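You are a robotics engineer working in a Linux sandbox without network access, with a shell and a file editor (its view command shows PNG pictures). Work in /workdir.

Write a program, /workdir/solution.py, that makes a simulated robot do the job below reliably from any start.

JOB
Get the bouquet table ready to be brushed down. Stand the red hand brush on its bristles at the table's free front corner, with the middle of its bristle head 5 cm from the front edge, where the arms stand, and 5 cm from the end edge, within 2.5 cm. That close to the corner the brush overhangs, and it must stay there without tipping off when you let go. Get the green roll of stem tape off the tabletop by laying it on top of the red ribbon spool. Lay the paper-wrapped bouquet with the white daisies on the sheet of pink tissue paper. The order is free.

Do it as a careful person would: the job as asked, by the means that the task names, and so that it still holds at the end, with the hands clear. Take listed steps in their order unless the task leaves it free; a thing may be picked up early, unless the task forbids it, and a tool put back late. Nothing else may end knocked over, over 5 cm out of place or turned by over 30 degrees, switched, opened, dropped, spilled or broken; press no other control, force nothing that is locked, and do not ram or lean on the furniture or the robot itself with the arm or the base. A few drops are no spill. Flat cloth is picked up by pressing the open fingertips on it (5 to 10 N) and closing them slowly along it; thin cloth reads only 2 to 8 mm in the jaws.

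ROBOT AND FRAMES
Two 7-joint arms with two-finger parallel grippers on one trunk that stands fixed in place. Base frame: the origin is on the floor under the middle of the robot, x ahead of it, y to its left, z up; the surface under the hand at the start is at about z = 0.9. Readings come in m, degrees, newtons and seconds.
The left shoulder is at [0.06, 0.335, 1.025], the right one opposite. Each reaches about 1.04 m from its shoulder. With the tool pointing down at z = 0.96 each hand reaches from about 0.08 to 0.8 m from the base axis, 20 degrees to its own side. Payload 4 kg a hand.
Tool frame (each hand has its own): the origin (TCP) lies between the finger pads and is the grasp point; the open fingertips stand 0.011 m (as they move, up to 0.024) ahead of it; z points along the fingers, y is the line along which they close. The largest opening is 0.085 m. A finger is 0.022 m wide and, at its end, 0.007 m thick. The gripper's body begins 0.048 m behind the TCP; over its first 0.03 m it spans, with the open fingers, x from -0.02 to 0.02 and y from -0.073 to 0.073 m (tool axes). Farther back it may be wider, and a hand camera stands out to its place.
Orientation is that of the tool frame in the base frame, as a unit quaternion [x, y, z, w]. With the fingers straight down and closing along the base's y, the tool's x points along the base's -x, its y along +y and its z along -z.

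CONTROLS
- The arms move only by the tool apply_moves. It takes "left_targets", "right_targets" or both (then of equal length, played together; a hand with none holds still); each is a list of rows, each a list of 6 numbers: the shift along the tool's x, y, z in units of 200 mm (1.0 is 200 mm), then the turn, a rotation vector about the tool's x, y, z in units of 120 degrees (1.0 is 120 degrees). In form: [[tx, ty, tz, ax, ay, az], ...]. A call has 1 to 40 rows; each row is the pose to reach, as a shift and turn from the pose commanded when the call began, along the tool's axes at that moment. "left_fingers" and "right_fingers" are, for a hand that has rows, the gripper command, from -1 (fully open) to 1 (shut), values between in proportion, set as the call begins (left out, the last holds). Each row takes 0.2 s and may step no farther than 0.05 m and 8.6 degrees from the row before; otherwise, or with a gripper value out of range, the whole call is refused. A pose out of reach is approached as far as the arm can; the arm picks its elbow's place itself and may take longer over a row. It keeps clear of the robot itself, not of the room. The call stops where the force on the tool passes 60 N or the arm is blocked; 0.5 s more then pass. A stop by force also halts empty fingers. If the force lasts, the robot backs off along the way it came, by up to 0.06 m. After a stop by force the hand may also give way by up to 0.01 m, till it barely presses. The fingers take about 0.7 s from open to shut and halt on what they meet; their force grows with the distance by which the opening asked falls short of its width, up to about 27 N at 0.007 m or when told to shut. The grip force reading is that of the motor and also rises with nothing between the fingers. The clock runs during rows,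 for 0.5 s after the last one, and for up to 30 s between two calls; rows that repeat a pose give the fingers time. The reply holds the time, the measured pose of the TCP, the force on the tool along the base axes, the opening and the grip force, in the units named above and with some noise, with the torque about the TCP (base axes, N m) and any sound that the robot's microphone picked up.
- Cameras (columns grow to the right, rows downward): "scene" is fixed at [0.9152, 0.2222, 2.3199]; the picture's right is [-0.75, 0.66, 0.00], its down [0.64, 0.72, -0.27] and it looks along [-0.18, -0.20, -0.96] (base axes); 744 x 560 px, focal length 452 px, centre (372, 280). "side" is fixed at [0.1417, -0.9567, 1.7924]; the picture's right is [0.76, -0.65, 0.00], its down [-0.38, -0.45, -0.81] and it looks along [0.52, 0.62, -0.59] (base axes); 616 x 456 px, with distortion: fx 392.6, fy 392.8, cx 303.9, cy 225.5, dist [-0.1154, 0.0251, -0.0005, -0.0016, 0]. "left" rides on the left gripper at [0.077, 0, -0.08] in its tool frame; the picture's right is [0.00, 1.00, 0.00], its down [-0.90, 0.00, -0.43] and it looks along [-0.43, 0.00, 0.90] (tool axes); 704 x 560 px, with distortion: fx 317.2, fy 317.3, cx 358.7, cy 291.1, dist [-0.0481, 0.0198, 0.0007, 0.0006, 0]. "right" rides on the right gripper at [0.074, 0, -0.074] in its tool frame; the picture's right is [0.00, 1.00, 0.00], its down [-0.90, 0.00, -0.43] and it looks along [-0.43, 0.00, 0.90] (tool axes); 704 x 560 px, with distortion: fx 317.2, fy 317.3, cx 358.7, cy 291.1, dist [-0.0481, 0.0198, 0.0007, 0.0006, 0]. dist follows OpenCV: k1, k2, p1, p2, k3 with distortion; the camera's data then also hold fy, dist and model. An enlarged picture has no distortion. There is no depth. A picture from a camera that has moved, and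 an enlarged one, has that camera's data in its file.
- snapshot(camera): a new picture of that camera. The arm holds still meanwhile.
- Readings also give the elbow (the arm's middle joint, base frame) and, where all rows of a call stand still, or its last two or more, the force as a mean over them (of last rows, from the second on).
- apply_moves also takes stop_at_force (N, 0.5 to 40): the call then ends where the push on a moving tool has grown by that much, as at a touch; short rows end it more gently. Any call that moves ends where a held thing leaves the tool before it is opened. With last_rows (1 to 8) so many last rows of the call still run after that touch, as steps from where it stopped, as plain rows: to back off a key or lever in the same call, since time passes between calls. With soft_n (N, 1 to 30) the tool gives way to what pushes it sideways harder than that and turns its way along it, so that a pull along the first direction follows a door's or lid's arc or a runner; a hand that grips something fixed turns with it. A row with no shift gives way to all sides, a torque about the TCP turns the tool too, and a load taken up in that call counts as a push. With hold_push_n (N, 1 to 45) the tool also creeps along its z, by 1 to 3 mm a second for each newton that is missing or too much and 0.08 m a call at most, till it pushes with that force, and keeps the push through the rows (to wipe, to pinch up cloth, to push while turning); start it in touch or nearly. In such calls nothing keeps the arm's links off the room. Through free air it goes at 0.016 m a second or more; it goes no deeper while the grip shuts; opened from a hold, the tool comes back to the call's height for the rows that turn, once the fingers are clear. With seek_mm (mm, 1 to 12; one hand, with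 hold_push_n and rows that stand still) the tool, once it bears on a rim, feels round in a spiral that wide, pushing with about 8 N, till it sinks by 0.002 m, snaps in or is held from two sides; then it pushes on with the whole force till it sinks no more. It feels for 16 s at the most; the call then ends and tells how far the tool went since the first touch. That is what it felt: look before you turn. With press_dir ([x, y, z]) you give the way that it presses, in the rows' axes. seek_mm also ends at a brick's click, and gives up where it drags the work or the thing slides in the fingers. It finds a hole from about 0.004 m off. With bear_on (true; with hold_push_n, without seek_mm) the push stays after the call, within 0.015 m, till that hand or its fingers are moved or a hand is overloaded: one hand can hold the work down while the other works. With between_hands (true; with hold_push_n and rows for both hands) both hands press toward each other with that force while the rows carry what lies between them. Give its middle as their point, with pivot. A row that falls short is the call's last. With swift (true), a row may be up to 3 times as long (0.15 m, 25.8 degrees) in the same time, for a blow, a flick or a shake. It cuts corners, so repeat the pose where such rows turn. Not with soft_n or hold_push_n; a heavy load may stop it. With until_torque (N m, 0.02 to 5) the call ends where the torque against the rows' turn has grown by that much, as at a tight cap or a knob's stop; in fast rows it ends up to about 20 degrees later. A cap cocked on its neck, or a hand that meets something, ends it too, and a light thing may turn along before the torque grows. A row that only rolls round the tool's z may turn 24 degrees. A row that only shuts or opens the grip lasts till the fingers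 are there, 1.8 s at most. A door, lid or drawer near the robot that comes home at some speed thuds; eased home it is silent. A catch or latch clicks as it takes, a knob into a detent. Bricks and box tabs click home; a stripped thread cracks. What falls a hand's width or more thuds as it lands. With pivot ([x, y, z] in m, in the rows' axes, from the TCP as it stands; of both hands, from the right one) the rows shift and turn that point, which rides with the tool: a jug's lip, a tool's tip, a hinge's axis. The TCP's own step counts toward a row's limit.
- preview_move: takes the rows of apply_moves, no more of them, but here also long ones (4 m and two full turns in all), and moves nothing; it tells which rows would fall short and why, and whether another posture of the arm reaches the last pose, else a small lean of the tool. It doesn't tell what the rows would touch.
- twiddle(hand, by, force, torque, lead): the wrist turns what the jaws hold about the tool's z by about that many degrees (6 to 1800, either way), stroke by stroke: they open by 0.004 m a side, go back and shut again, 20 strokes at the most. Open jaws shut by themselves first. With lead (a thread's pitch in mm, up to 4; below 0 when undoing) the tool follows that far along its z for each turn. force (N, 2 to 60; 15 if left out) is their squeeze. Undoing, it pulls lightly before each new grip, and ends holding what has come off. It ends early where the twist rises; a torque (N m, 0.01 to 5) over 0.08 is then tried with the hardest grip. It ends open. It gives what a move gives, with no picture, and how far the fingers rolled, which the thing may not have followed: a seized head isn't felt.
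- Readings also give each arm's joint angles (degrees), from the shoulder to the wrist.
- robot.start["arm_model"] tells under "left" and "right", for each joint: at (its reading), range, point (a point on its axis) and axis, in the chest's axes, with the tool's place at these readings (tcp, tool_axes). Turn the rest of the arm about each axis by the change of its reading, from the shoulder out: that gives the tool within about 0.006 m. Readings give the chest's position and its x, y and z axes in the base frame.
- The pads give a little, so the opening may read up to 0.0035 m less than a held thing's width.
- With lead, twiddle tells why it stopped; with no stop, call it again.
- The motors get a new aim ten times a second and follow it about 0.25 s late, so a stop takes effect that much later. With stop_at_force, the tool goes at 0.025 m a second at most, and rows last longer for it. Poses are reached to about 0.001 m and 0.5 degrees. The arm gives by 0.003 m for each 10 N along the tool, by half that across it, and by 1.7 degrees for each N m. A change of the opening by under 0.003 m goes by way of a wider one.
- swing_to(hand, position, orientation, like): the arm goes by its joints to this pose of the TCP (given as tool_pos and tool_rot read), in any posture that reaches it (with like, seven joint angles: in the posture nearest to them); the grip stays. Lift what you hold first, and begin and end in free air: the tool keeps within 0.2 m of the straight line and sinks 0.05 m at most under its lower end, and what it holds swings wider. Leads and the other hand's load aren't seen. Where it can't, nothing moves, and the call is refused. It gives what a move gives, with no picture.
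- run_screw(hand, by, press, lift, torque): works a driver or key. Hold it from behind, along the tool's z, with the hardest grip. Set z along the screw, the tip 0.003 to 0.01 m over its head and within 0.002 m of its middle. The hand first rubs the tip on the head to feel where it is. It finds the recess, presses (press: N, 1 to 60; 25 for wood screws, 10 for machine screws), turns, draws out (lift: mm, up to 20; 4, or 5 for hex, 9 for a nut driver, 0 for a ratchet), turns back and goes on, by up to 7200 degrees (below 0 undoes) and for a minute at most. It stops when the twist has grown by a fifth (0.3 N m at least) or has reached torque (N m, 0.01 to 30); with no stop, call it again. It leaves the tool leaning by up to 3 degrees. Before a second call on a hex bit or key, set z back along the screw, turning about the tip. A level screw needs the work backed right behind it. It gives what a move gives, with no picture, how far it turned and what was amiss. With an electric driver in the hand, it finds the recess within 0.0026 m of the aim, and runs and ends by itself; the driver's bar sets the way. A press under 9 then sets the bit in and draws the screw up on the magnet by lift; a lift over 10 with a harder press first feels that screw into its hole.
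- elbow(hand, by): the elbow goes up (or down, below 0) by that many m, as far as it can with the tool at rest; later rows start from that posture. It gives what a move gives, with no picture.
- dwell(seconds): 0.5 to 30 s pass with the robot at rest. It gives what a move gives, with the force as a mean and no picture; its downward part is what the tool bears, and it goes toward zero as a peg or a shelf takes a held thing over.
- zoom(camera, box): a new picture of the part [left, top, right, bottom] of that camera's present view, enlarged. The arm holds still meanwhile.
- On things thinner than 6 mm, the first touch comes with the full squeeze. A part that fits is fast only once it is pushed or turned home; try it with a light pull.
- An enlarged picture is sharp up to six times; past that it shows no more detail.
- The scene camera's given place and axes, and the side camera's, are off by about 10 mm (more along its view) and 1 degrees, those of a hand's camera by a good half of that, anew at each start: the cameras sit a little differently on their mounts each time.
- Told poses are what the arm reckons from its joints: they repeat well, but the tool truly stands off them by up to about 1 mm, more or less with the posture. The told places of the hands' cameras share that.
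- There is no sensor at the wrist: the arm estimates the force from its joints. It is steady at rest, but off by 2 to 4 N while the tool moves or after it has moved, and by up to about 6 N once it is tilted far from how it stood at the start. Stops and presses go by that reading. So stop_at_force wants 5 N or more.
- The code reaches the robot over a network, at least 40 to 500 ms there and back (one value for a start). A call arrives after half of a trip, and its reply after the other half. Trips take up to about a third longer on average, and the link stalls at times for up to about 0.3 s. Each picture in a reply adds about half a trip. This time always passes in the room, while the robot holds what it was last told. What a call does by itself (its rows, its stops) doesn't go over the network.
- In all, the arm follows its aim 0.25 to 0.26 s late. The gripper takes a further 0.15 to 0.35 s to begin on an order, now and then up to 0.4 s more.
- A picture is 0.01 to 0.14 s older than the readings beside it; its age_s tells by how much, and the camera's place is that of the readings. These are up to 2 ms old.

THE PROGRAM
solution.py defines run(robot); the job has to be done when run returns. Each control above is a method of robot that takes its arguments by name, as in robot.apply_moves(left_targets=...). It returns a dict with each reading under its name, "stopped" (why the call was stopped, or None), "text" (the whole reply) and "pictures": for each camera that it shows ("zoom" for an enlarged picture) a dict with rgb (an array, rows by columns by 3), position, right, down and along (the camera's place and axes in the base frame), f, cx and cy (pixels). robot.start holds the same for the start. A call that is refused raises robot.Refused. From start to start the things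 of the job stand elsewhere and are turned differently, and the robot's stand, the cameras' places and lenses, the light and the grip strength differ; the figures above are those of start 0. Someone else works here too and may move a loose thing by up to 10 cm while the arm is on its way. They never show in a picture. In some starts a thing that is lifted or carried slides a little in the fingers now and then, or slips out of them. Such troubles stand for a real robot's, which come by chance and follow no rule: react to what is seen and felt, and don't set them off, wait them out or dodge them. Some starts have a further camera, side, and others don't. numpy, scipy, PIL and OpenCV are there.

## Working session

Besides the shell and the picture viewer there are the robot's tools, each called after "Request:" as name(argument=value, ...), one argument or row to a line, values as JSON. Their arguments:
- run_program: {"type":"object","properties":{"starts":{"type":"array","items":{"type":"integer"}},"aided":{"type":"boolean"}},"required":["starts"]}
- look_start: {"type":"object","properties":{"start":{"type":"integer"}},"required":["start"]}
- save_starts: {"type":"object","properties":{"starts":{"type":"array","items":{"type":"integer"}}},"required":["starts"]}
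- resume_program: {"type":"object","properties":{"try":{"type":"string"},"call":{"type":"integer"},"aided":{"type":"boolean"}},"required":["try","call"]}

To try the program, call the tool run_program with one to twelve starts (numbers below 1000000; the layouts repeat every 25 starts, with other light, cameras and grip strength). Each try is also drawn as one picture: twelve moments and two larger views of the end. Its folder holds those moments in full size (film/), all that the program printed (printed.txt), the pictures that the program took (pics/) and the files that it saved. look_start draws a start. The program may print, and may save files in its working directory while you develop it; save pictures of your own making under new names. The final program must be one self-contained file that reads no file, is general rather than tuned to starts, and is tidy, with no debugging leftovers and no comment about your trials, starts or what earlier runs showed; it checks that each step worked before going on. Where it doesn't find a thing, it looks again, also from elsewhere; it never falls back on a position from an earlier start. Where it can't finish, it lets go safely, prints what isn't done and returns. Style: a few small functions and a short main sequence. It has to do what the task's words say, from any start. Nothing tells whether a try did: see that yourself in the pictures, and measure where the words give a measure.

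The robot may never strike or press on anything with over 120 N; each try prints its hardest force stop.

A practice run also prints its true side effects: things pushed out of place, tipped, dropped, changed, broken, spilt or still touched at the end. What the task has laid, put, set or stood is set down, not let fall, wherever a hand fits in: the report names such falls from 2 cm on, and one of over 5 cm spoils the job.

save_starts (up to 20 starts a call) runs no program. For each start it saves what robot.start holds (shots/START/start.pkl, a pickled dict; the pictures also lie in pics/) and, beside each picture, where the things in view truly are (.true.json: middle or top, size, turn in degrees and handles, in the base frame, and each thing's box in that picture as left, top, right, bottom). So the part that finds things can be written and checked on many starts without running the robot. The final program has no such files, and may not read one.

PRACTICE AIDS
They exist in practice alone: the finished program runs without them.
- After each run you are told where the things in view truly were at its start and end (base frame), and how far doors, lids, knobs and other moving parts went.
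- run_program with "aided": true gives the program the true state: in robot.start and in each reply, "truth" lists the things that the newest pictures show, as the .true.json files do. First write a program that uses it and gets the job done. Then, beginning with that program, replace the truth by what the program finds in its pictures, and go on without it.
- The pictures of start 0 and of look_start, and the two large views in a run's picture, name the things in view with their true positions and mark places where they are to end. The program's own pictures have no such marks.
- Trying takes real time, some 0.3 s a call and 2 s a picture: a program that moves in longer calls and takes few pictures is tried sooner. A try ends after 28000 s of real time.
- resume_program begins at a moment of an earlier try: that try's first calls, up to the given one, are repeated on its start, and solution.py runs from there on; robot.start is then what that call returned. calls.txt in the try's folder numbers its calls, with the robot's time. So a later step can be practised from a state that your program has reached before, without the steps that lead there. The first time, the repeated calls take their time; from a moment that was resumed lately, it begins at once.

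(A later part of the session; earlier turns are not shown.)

Request:
run_program(
  starts=[13,14,15,16,17,18,19,20,21,22,23,24],
)

```text
start 13: the program ran to its end; ended at 190 s after 75 calls; force stops 0; side effects: none; picture: runs/017_start13/film.png
truly, at the start (base frame, m): hand brush middle [0.39, 0.389, 0.939], turned 90.0 degrees; bouquet table middle [0.585, -0.31, 0.45], turned -90.0 degrees; stem tape middle [0.278, 0.262, 0.906], turned -72.0 degrees; new ribbon spool middle [0.507, 0.299, 0.92], turned 133.0 degrees; wrapped daisy bouquet middle [0.826, -0.509, 1.028], turned -90.0 degrees; tissue paper middle [0.37, -0.05, 0.9], its own corners [[0.21, 0.15, 0.9], [0.21, -0.25, 0.9], [0.53, -0.25, 0.9], [0.53, 0.15, 0.9]], 100% lying open; box lid middle [0.67, 0.48, 0.972], turned -78.0 degrees; gift box middle [0.67, 0.48, 0.936], turned -78.0 degrees; tape dispenser middle [0.65, 0.25, 0.936], turned -75.0 degrees
truly, at the end (base frame, m): hand brush middle [0.266, 0.528, 0.939], turned 156.0 degrees; bouquet table middle [0.585, -0.31, 0.45], turned -90.0 degrees; stem tape middle [0.515, 0.298, 0.946], turned -73.0 degrees; new ribbon spool middle [0.507, 0.299, 0.92], turned 133.0 degrees; wrapped daisy bouquet middle [0.388, -0.038, 1.033], turned -43.0 degrees; tissue paper middle [0.37, -0.05, 0.9], its own corners [[0.21, 0.15, 0.9], [0.21, -0.25, 0.9], [0.53, -0.25, 0.9], [0.53, 0.15, 0.9]], 100% lying open

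start 14: the program ran to its end; ended at 199 s after 82 calls; force stops 0; side effects: none; picture: runs/017_start14/film.png
truly, at the start (base frame, m): hand brush middle [0.54, 0.439, 0.939], turned 90.0 degrees; bouquet table middle [0.735, -0.26, 0.45], turned -90.0 degrees; stem tape middle [0.43, 0.349, 0.906], turned 0.0 degrees; new ribbon spool middle [0.636, 0.516, 0.92], turned 2.0 degrees; wrapped daisy bouquet middle [0.976, -0.459, 1.028], turned -90.0 degrees; tissue paper middle [0.52, 0.0, 0.9], its own corners [[0.36, 0.2, 0.9], [0.36, -0.2, 0.9], [0.68, -0.2, 0.9], [0.68, 0.2, 0.9]], 100% lying open; box lid middle [0.82, 0.53, 0.972], turned -78.0 degrees
truly, at the end (base frame, m): hand brush middle [0.401, 0.562, 0.939], turned 135.0 degrees; bouquet table middle [0.735, -0.26, 0.45], turned -90.0 degrees; stem tape middle [0.634, 0.516, 0.946], turned 0.0 degrees; new ribbon spool middle [0.636, 0.516, 0.92], turned 2.0 degrees; wrapped daisy bouquet middle [0.53, 0.012, 1.032], turned -45.0 degrees; tissue paper middle [0.521, 0.001, 0.9], its own corners [[0.362, 0.201, 0.9], [0.361, -0.199, 0.9], [0.68, -0.199, 0.9], [0.681, 0.201, 0.9]], 100% lying open

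start 15: the program ran to its end; ended at 194 s after 76 calls; force stops 0; side effects: none; picture: runs/017_start15/film.png
truly, at the start (base frame, m): hand brush middle [0.39, 0.389, 0.939], turned 90.0 degrees; bouquet table middle [0.585, -0.31, 0.45], turned -90.0 degrees; stem tape middle [0.205, 0.247, 0.906], turned 98.0 degrees; new ribbon spool middle [0.502, 0.329, 0.92], turned -88.0 degrees; wrapped daisy bouquet middle [0.826, -0.508, 1.028], turned -90.0 degrees; tissue paper middle [0.37, -0.05, 0.9], its own corners [[0.21, 0.15, 0.9], [0.21, -0.25, 0.9], [0.53, -0.25, 0.9], [0.53, 0.15, 0.9]], 100% lying open; box lid middle [0.67, 0.48, 0.972], turned -78.0 degrees; tape dispenser middle [0.65, 0.25, 0.936], turned -75.0 degrees; gift box middle [0.67, 0.48, 0.936], turned -78.0 degrees
truly, at the end (base frame, m): hand brush middle [0.266, 0.54, 0.939], turned 165.0 degrees; bouquet table middle [0.585, -0.31, 0.45], turned -90.0 degrees; stem tape middle [0.507, 0.325, 0.946], turned 99.0 degrees; new ribbon spool middle [0.502, 0.329, 0.92], turned -88.0 degrees; wrapped daisy bouquet middle [0.382, -0.043, 1.031], turned -45.0 degrees; tissue paper middle [0.37, -0.05, 0.9], its own corners [[0.21, 0.15, 0.9], [0.21, -0.25, 0.9], [0.53, -0.25, 0.9], [0.53, 0.15, 0.9]], 100% lying open

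start 16: the program ran to its end; ended at 188 s after 75 calls; force stops 0; side effects: none; picture: runs/017_start16/film.png
truly, at the start (base frame, m): hand brush middle [0.44, 0.389, 0.939], turned 90.0 degrees; bouquet table middle [0.635, -0.31, 0.45], turned -90.0 degrees; stem tape middle [0.335, 0.376, 0.906], turned 41.0 degrees; new ribbon spool middle [0.537, 0.412, 0.92], turned 112.0 degrees; wrapped daisy bouquet middle [0.876, -0.509, 1.028], turned -90.0 degrees; tissue paper middle [0.42, -0.05, 0.9], its own corners [[0.26, 0.15, 0.9], [0.26, -0.25, 0.9], [0.58, -0.25, 0.9], [0.58, 0.15, 0.9]], 100% lying open; box lid middle [0.72, 0.48, 0.972], turned -78.0 degrees; tape dispenser middle [0.7, 0.25, 0.936], turned -75.0 degrees; gift box middle [0.72, 0.48, 0.936], turned -78.0 degrees
truly, at the end (base frame, m): hand brush middle [0.318, 0.537, 0.939], turned 165.0 degrees; bouquet table middle [0.635, -0.31, 0.45], turned -90.0 degrees; stem tape middle [0.539, 0.413, 0.946], turned 41.0 degrees; new ribbon spool middle [0.537, 0.412, 0.92], turned 112.0 degrees; wrapped daisy bouquet middle [0.426, -0.033, 1.032], turned -44.0 degrees; tissue paper middle [0.421, -0.049, 0.9], its own corners [[0.262, 0.151, 0.9], [0.26, -0.249, 0.9], [0.58, -0.249, 0.9], [0.581, 0.15, 0.9]], 100% lying open

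start 17: the program ran to its end; ended at 663 s after 210 calls; force stops 0; side effects: none; picture: runs/017_start17/film.png
truly, at the start (base frame, m): hand brush middle [0.39, 0.439, 0.939], turned 90.0 degrees; bouquet table middle [0.585, -0.26, 0.45], turned -90.0 degrees; stem tape middle [0.26, 0.37, 0.906], turned -171.0 degrees; new ribbon spool middle [0.483, 0.398, 0.92], turned 16.0 degrees; wrapped daisy bouquet middle [0.826, -0.459, 1.028], turned -90.0 degrees; tissue paper middle [0.37, 0.0, 0.9], its own corners [[0.21, 0.2, 0.9], [0.21, -0.2, 0.9], [0.53, -0.2, 0.9], [0.53, 0.2, 0.9]], 100% lying open; box lid middle [0.67, 0.53, 0.972], turned -78.0 degrees; gift box middle [0.67, 0.53, 0.936], turned -78.0 degrees; tape dispenser middle [0.65, 0.3, 0.936], turned -75.0 degrees
truly, at the end (base frame, m): hand brush middle [0.264, 0.592, 0.939], turned 165.0 degrees; bouquet table middle [0.585, -0.26, 0.45], turned -90.0 degrees; stem tape middle [0.486, 0.396, 0.946], turned -171.0 degrees; new ribbon spool middle [0.483, 0.398, 0.92], turned 16.0 degrees; wrapped daisy bouquet middle [0.384, 0.013, 1.031], turned -44.0 degrees; tissue paper middle [0.37, 0.0, 0.9], its own corners [[0.21, 0.2, 0.9], [0.21, -0.2, 0.9], [0.53, -0.2, 0.9], [0.53, 0.2, 0.9]], 100% lying open
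Trying to stand the brush at the corner: stopped in row 12 (left hand): the held thing left the tool; the commanded pose is now the measured one
Trying to lay the tape on the spool: stopped in row 10 (left hand): the held thing left the tool; the commanded pose is now the measured one
Trying to lay the bouquet on the tissue: stopped in row 23 (right hand): the held thing left the tool; the commanded pose is now the measured one
Trying to lay the bouquet on the tissue: stopped in row 13 (right hand): the held thing left the tool; the commanded pose is now the measured one
Trying to lay the bouquet on the tissue: stopped in row 5 (right hand): the held thing left the tool; the commanded pose is now the measured one

start 18: the program ran to its end; ended at 275 s after 111 calls; force stops 0; side effects: none; picture: runs/017_start18/film.png
truly, at the start (base frame, m): hand brush middle [0.54, 0.389, 0.939], turned 90.0 degrees; bouquet table middle [0.735, -0.31, 0.45], turned -90.0 degrees; stem tape middle [0.459, 0.224, 0.906], turned -15.0 degrees; new ribbon spool middle [0.633, 0.294, 0.92], turned 101.0 degrees; wrapped daisy bouquet middle [0.976, -0.508, 1.028], turned -90.0 degrees; tissue paper middle [0.52, -0.05, 0.9], its own corners [[0.36, 0.15, 0.9], [0.36, -0.25, 0.9], [0.68, -0.25, 0.9], [0.68, 0.15, 0.9]], 100% lying open
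truly, at the end (base frame, m): hand brush middle [0.419, 0.538, 0.939], turned 165.0 degrees; bouquet table middle [0.735, -0.31, 0.45], turned -90.0 degrees; stem tape middle [0.631, 0.294, 0.946], turned -8.0 degrees; new ribbon spool middle [0.633, 0.294, 0.92], turned 101.0 degrees; wrapped daisy bouquet middle [0.54, -0.043, 1.031], turned -51.0 degrees; tissue paper middle [0.522, -0.05, 0.9], its own corners [[0.365, 0.152, 0.9], [0.36, -0.248, 0.9], [0.68, -0.251, 0.9], [0.685, 0.147, 0.9]], 100% lying open
Trying to lay the tape on the spool: stopped in row 7 (left hand): the held thing left the tool; the commanded pose is now the measured one
Trying to lay the bouquet on the tissue: stopped in row 26 (right hand): the held thing left the tool; the commanded pose is now the measured one

start 19: the program ran to its end; ended at 342 s after 118 calls; force stops 0; side effects: none; picture: runs/017_start19/film.png
truly, at the start (base frame, m): hand brush middle [0.54, 0.439, 0.939], turned 90.0 degrees; bouquet table middle [0.735, -0.26, 0.45], turned -90.0 degrees; stem tape middle [0.361, 0.338, 0.906], turned -77.0 degrees; new ribbon spool middle [0.645, 0.386, 0.92], turned 103.0 degrees; wrapped daisy bouquet middle [0.976, -0.459, 1.028], turned -90.0 degrees; tissue paper middle [0.52, 0.0, 0.9], its own corners [[0.36, 0.2, 0.9], [0.36, -0.2, 0.9], [0.68, -0.2, 0.9], [0.68, 0.2, 0.9]], 100% lying open
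truly, at the end (base frame, m): hand brush middle [0.416, 0.591, 0.939], turned 165.0 degrees; bouquet table middle [0.735, -0.26, 0.45], turned -90.0 degrees; stem tape middle [0.647, 0.388, 0.946], turned -77.0 degrees; new ribbon spool middle [0.645, 0.386, 0.92], turned 103.0 degrees; wrapped daisy bouquet middle [0.534, 0.01, 1.031], turned -48.0 degrees; tissue paper middle [0.52, 0.0, 0.9], its own corners [[0.36, 0.2, 0.9], [0.36, -0.2, 0.9], [0.68, -0.2, 0.9], [0.68, 0.199, 0.9]], 100% lying open
Trying to stand the brush at the corner: stopped in row 14 (left hand): the held thing left the tool; the commanded pose is now the measured one

start 20: the program ran to its end; ended at 192 s after 76 calls; force stops 0; side effects: none; picture: runs/017_start20/film.png
truly, at the start (base frame, m): hand brush middle [0.39, 0.389, 0.939], turned 90.0 degrees; bouquet table middle [0.585, -0.31, 0.45], turned -90.0 degrees; stem tape middle [0.285, 0.209, 0.906], turned -176.0 degrees; new ribbon spool middle [0.499, 0.274, 0.92], turned -118.0 degrees; wrapped daisy bouquet middle [0.826, -0.509, 1.028], turned -90.0 degrees; tissue paper middle [0.37, -0.05, 0.9], its own corners [[0.21, 0.15, 0.9], [0.21, -0.25, 0.9], [0.53, -0.25, 0.9], [0.53, 0.15, 0.9]], 100% lying open; tape dispenser middle [0.65, 0.25, 0.936], turned -75.0 degrees; box lid middle [0.67, 0.48, 0.972], turned -78.0 degrees; gift box middle [0.67, 0.48, 0.936], turned -78.0 degrees
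truly, at the end (base frame, m): hand brush middle [0.265, 0.53, 0.939], turned 155.0 degrees; bouquet table middle [0.585, -0.31, 0.45], turned -90.0 degrees; stem tape middle [0.499, 0.274, 0.946], turned -175.0 degrees; new ribbon spool middle [0.499, 0.274, 0.92], turned -118.0 degrees; wrapped daisy bouquet middle [0.38, -0.038, 1.032], turned -45.0 degrees; tissue paper middle [0.371, -0.049, 0.9], its own corners [[0.211, 0.151, 0.9], [0.21, -0.249, 0.9], [0.53, -0.249, 0.9], [0.531, 0.15, 0.9]], 100% lying open

start 21: the program ran to its end; ended at 212 s after 75 calls; force stops 0; side effects: none; picture: runs/017_start21/film.png
truly, at the start (base frame, m): hand brush middle [0.39, 0.389, 0.939], turned 90.0 degrees; bouquet table middle [0.585, -0.31, 0.45], turned -90.0 degrees; stem tape middle [0.288, 0.237, 0.906], turned -150.0 degrees; new ribbon spool middle [0.489, 0.418, 0.92], turned -9.0 degrees; wrapped daisy bouquet middle [0.826, -0.509, 1.028], turned -90.0 degrees; tissue paper middle [0.37, -0.05, 0.9], its own corners [[0.21, 0.15, 0.9], [0.21, -0.25, 0.9], [0.53, -0.25, 0.9], [0.53, 0.15, 0.9]], 100% lying open; tape dispenser middle [0.65, 0.25, 0.936], turned -75.0 degrees; box lid middle [0.67, 0.48, 0.972], turned -78.0 degrees; gift box middle [0.67, 0.48, 0.936], turned -78.0 degrees
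truly, at the end (base frame, m): hand brush middle [0.246, 0.506, 0.939], turned 125.0 degrees; bouquet table middle [0.585, -0.31, 0.45], turned -90.0 degrees; stem tape middle [0.492, 0.419, 0.946], turned -150.0 degrees; new ribbon spool middle [0.489, 0.418, 0.92], turned -9.0 degrees; wrapped daisy bouquet middle [0.394, -0.031, 1.031], turned -45.0 degrees; tissue paper middle [0.371, -0.049, 0.9], its own corners [[0.212, 0.151, 0.9], [0.21, -0.248, 0.9], [0.53, -0.249, 0.9], [0.531, 0.151, 0.9]], 100% lying open

start 22: the program ran to its end; ended at 190 s after 76 calls; force stops 0; side effects: none; picture: runs/017_start22/film.png
truly, at the start (base frame, m): hand brush middle [0.39, 0.389, 0.939], turned 90.0 degrees; bouquet table middle [0.585, -0.31, 0.45], turned -90.0 degrees; stem tape middle [0.256, 0.328, 0.906], turned -42.0 degrees; new ribbon spool middle [0.495, 0.418, 0.92], turned 21.0 degrees; wrapped daisy bouquet middle [0.826, -0.509, 1.028], turned -90.0 degrees; tissue paper middle [0.37, -0.05, 0.9], its own corners [[0.21, 0.15, 0.9], [0.21, -0.25, 0.9], [0.53, -0.25, 0.9], [0.53, 0.15, 0.9]], 100% lying open; box lid middle [0.67, 0.48, 0.972], turned -78.0 degrees; tape dispenser middle [0.65, 0.25, 0.936], turned -75.0 degrees; gift box middle [0.67, 0.48, 0.936], turned -78.0 degrees
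truly, at the end (base frame, m): hand brush middle [0.251, 0.511, 0.939], turned 135.0 degrees; bouquet table middle [0.585, -0.31, 0.45], turned -90.0 degrees; stem tape middle [0.495, 0.418, 0.946], turned -41.0 degrees; new ribbon spool middle [0.495, 0.418, 0.92], turned 21.0 degrees; wrapped daisy bouquet middle [0.383, -0.034, 1.031], turned -44.0 degrees; tissue paper middle [0.37, -0.05, 0.9], its own corners [[0.21, 0.15, 0.9], [0.21, -0.25, 0.9], [0.53, -0.25, 0.9], [0.53, 0.15, 0.9]], 100% lying open

start 23: the program ran to its end; ended at 198 s after 74 calls; force stops 0; side effects: none; picture: runs/017_start23/film.png
truly, at the start (base frame, m): hand brush middle [0.54, 0.339, 0.939], turned 90.0 degrees; bouquet table middle [0.735, -0.36, 0.45], turned -90.0 degrees; stem tape middle [0.455, 0.223, 0.906], turned -157.0 degrees; new ribbon spool middle [0.64, 0.246, 0.92], turned 162.0 degrees; wrapped daisy bouquet middle [0.976, -0.559, 1.028], turned -90.0 degrees; tissue paper middle [0.52, -0.1, 0.9], its own corners [[0.36, 0.1, 0.9], [0.36, -0.3, 0.9], [0.68, -0.3, 0.9], [0.68, 0.1, 0.9]], 100% lying open
truly, at the end (base frame, m): hand brush middle [0.42, 0.489, 0.939], turned 165.0 degrees; bouquet table middle [0.735, -0.36, 0.45], turned -90.0 degrees; stem tape middle [0.641, 0.247, 0.946], turned -156.0 degrees; new ribbon spool middle [0.64, 0.246, 0.92], turned 162.0 degrees; wrapped daisy bouquet middle [0.538, -0.086, 1.031], turned -47.0 degrees; tissue paper middle [0.52, -0.1, 0.9], its own corners [[0.361, 0.1, 0.9], [0.36, -0.3, 0.9], [0.68, -0.3, 0.9], [0.681, 0.099, 0.9]], 100% lying open

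start 24: the program ran to its end; ended at 212 s after 76 calls; force stops 0; side effects: none; picture: runs/017_start24/film.png
truly, at the start (base frame, m): hand brush middle [0.49, 0.439, 0.939], turned 90.0 degrees; bouquet table middle [0.685, -0.26, 0.45], turned -90.0 degrees; stem tape middle [0.37, 0.331, 0.906], turned 93.0 degrees; new ribbon spool middle [0.586, 0.582, 0.92], turned -168.0 degrees; wrapped daisy bouquet middle [0.926, -0.458, 1.028], turned -90.0 degrees; tissue paper middle [0.47, 0.0, 0.9], its own corners [[0.31, 0.2, 0.9], [0.31, -0.2, 0.9], [0.63, -0.2, 0.9], [0.63, 0.2, 0.9]], 100% lying open
truly, at the end (base frame, m): hand brush middle [0.353, 0.56, 0.939], turned 134.0 degrees; bouquet table middle [0.685, -0.26, 0.45], turned -90.0 degrees; stem tape middle [0.587, 0.584, 0.946], turned 94.0 degrees; new ribbon spool middle [0.586, 0.582, 0.92], turned -168.0 degrees; wrapped daisy bouquet middle [0.478, 0.016, 1.031], turned -44.0 degrees; tissue paper middle [0.471, 0.001, 0.9], its own corners [[0.312, 0.202, 0.9], [0.311, -0.198, 0.9], [0.63, -0.199, 0.9], [0.63, 0.201, 0.9]], 100% lying open
truly, parts that move: leaf shine spray trigger turns from 0 (shut) to 20 (open) degrees: -0 at the start, -0 to -0 on the way, -0 at the end
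```

```bash
cd /workdir && cat > /tmp/f.py <<'E'
import numpy as np,cv2,glob
D={13:((.266,.528,156),(.585,-.31),(.515,.298),(.507,.299),(.388,-.038),(.37,-.05)),
14:((.401,.562,135),(.735,-.26),(.634,.516),(.636,.516),(.53,.012),(.521,.001)),
15:((.266,.54,165),(.585,-.31),(.507,.325),(.502,.329),(.382,-.043),(.37,-.05)),
16:((.318,.537,165),(.635,-.31),(.539,.413),(.537,.412),(.426,-.033),(.421,-.049)),
17:((.264,.592,165),(.585,-.26),(.486,.396),(.483,.398),(.384,.013),(.37,0)),
18:((.419,.538,165),(.735,-.31),(.631,.294),(.633,.294),(.54,-.043),(.522,-.05)),
19:((.416,.591,165),(.735,-.26),(.647,.388),(.645,.386),(.534,.01),(.52,0)),
20:((.265,.53,155),(.585,-.31),(.499,.274),(.499,.274),(.38,-.038),(.371,-.049)),
21:((.246,.506,125),(.585,-.31),(.492,.419),(.489,.418),(.394,-.031),(.371,-.049)),
22:((.251,.511,135),(.585,-.31),(.495,.418),(.495,.418),(.383,-.034),(.37,-.05)),
23:((.42,.489,165),(.735,-.36),(.641,.247),(.64,.246),(.538,-.086),(.52,-.1)),
24:((.353,.56,134),(.685,-.26),(.587,.584),(.586,.582),(.478,.016),(.471,.001))}
for k,(b,t,ta,sp,bq,ti) in D.items():
    h=np.array(b[:2])+.063*np.array([np.cos(np.radians(b[2])),np.sin(np.radians(b[2]))])
    d=lambda a,b:round(1000*np.linalg.norm(np.subtract(a,b)))
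    print(k,'brush',d(h,np.add(t,(-.375,.862))),'tape',d(ta,sp),'bouquet',d(bq,ti))
ims=[]
for k in D:
    im=cv2.imread(f'runs/017_start{k}/film.png')[400:600,987:1253]; im=cv2.resize(im[:170,:200],None,fx=1.6,fy=1.6,interpolation=cv2.INTER_CUBIC)
    cv2.putText(im,str(k),(270,25),0,.8,(255,255,255),2); ims.append(im)
cv2.imwrite('/tmp/ends.png',np.vstack([np.hstack(ims[i:i+4]) for i in (0,4,8)]))
E
python3 /tmp/f.py; ls runs/017_start17/pics | grep png | tr '\n' ' '; echo; ls runs/017_start19/pics | grep png | tr '\n' ' '
```

```text
13 brush 2 tape 8 bouquet 22
14 brush 6 tape 2 bouquet 14
15 brush 6 tape 6 bouquet 14
16 brush 3 tape 2 bouquet 17
17 brush 9 tape 4 bouquet 19
18 brush 3 tape 2 bouquet 19
19 brush 7 tape 3 bouquet 17
20 brush 5 tape 0 bouquet 14
21 brush 6 tape 3 bouquet 29
22 brush 5 tape 0 bouquet 21
23 brush 3 tape 1 bouquet 23
24 brush 3 tape 2 bouquet 17
000_left.png 000_right.png 000_scene.png 000_side.png 004_right.png 008_left.png 011_left.png 015_left.png 021_left.png 024_left.png 033_right.png 039_left.png 042_left.png 047_left.png 062_right.png 067_left.png 070_left.png 073_left.png 079_left.png 082_left.png 092_right.png 096_left.png 099_left.png 102_left.png 105_left.png 107_left.png 115_right.png 118_left.png 121_left.png 124_left.png 127_left.png 129_left.png 136_left.png 140_right.png 143_left.png 146_left.png 148_left.png 154_right.png 156_right.png 166_right.png 168_left.png 171_left.png 173_left.png 179_right.png 181_right.png 191_right.png 193_left.png 196_left.png 198_left.png 204_right.png 206_right.png 214_right.png 217_left.png 219_left.png 221_left.png 227_right.png 229_right.png 234_left.png 241_right.png 243_right.png 245_left.png 247_left.png 250_left.png 
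000_left.png 000_right.png 000_scene.png 000_side.png 004_right.png 007_left.png 010_left.png 014_left.png 020_left.png 023_left.png 033_right.png 038_left.png 041_left.png 046_left.png 060_right.png 065_left.png 068_left.png 071_left.png 078_left.png 080_left.png 090_right.png 095_left.png 097_left.png 101_left.png 103_left.png 110_left.png 114_right.png 118_left.png 120_left.png 126_right.png 128_right.png 134_left.png 141_right.png 143_right.png 146_left.png 148_left.png 
```

View /tmp/ends.png

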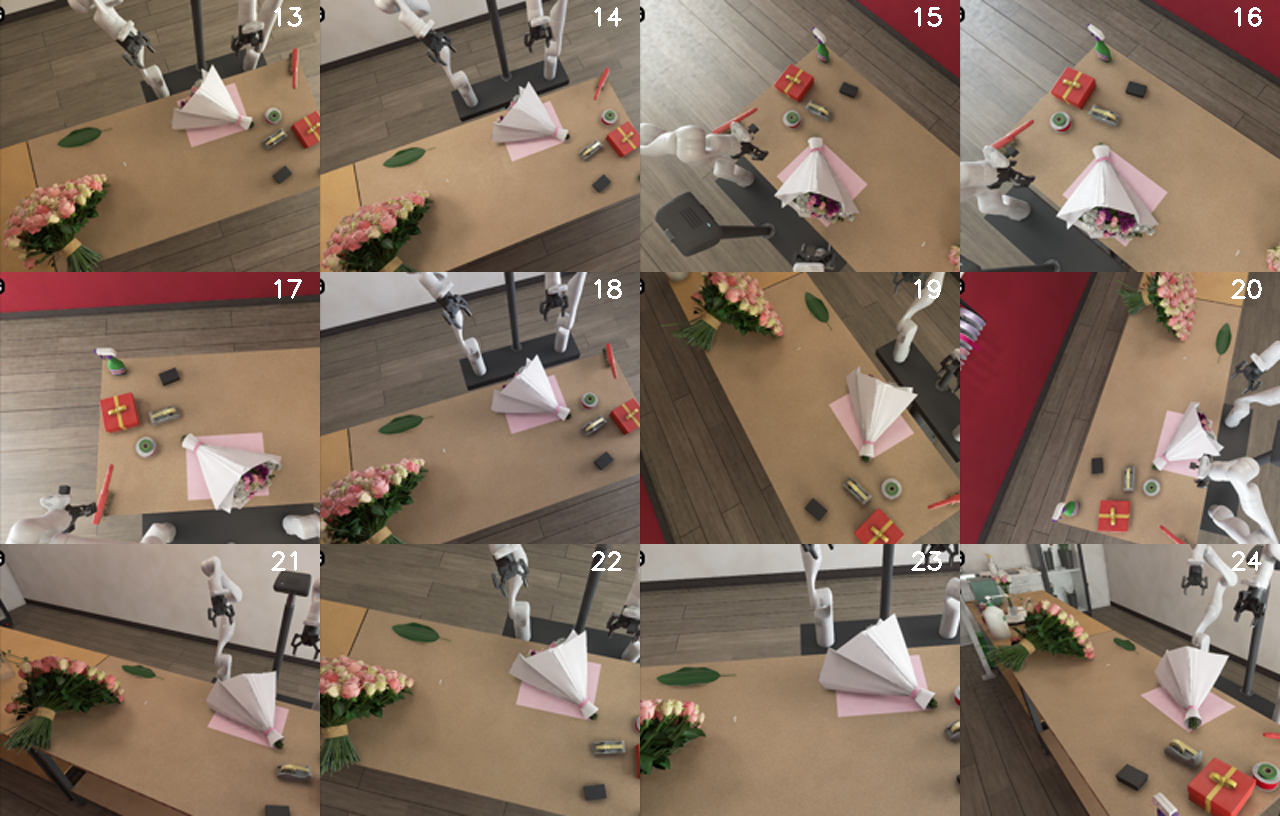

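View /workdir/runs/017_start17/film.png

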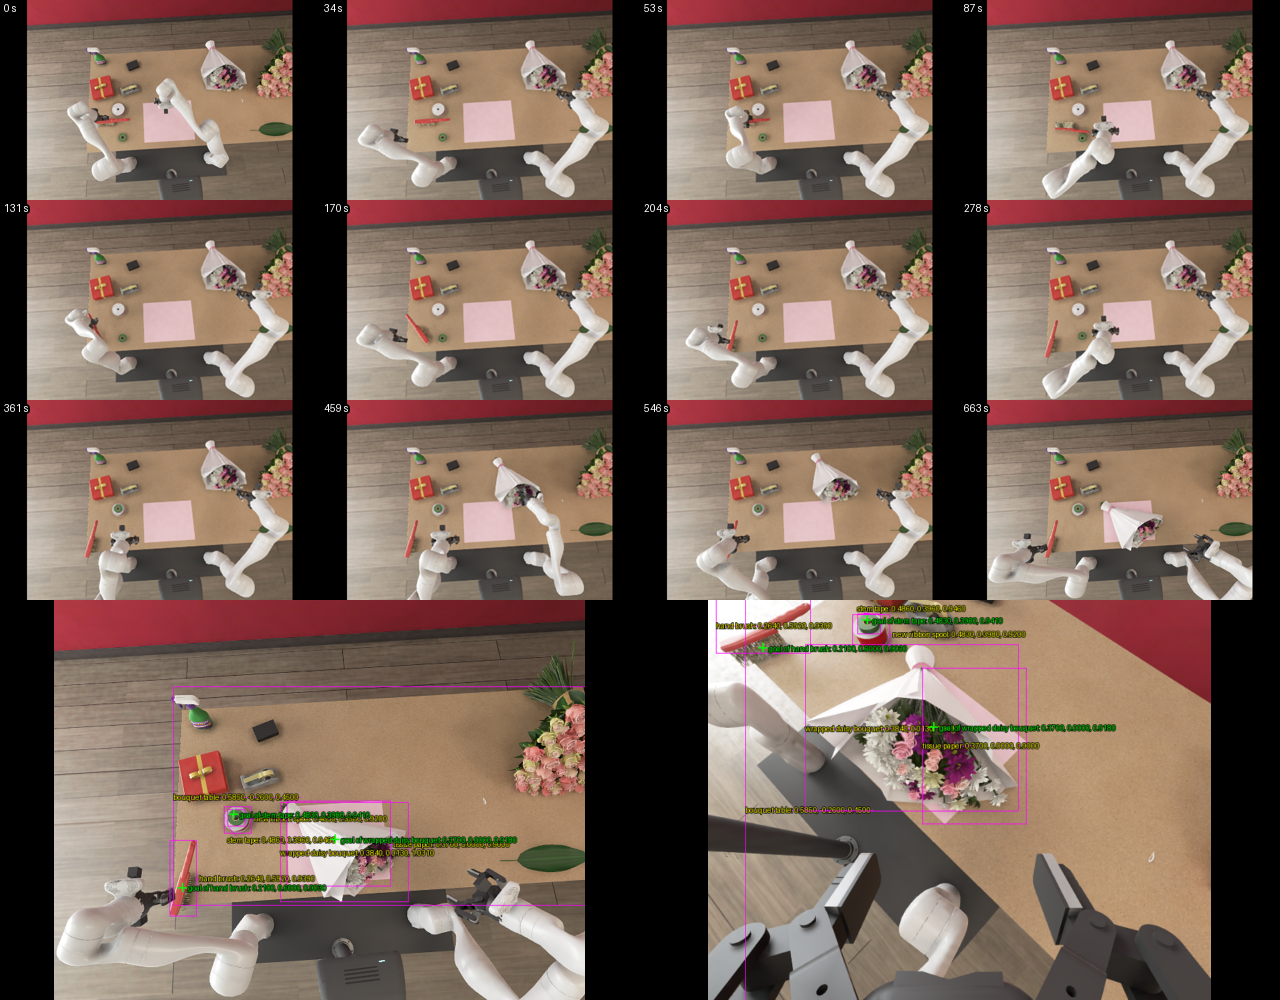

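```bash
cd /workdir && cat > /tmp/f2.py <<'E'
import numpy as np,cv2,glob
ims=[]
L=[(str(k),sorted(glob.glob(f'runs/017_start{k}/pics/*_left.png'))) for k in range(13,25)]
F=[]
for k,l in L:
    last_r=sorted(glob.glob(f'runs/017_start{k}/pics/*_right.png'))[-1]
    F.append((k,[f for f in l if f>last_r][0]))
F+=[('19 slip','runs/017_start19/pics/038_left.png'),('17 slip','runs/017_start17/pics/039_left.png'),('17 tape slip','runs/017_start17/pics/118_left.png')]
for k,f in F:
    im=cv2.resize(cv2.imread(f)[:400,40:520],None,fx=.53,fy=.53,interpolation=cv2.INTER_AREA)
    cv2.putText(im,k,(5,205),0,.6,(255,255,255),2); ims.append(im)
cv2.imwrite('/tmp/ends2.png',np.vstack([np.hstack(ims[i:i+5]) for i in (0,5,10)]))
E
python3 /tmp/f2.py; md5sum solution.py runs/017_start13/solution.py
```

```text
9418a0109b09f2afe61d2a8f76ff9f1b  solution.py
9418a0109b09f2afe61d2a8f76ff9f1b  runs/017_start13/solution.py
```

View /tmp/ends2.png

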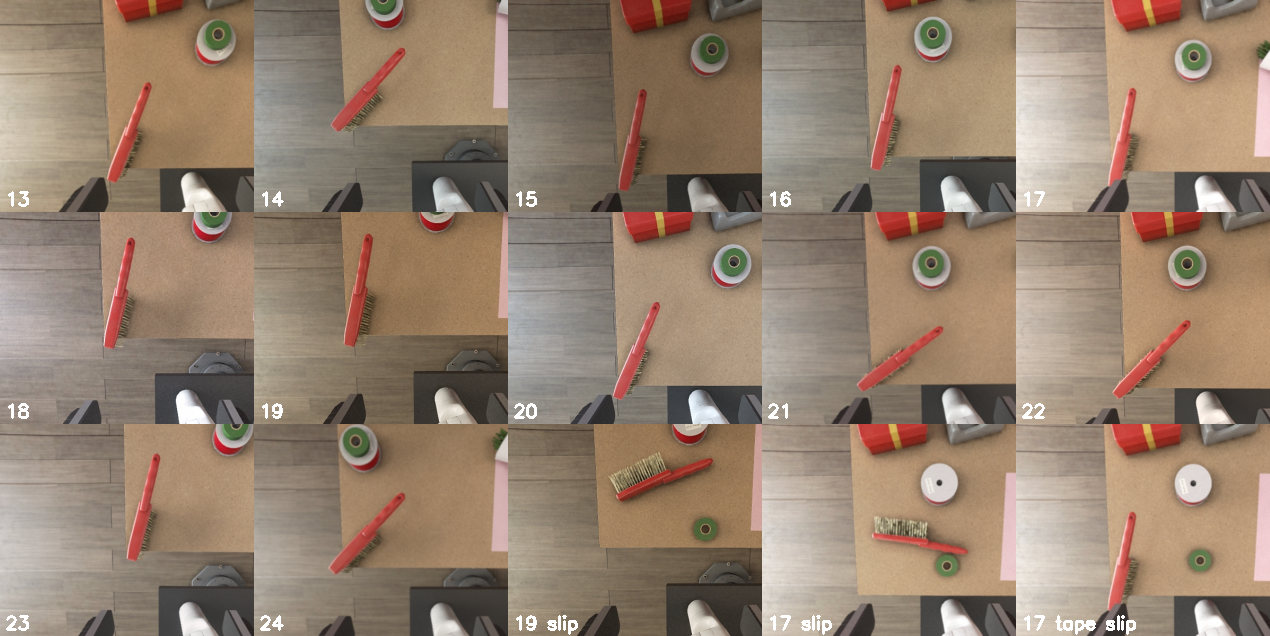

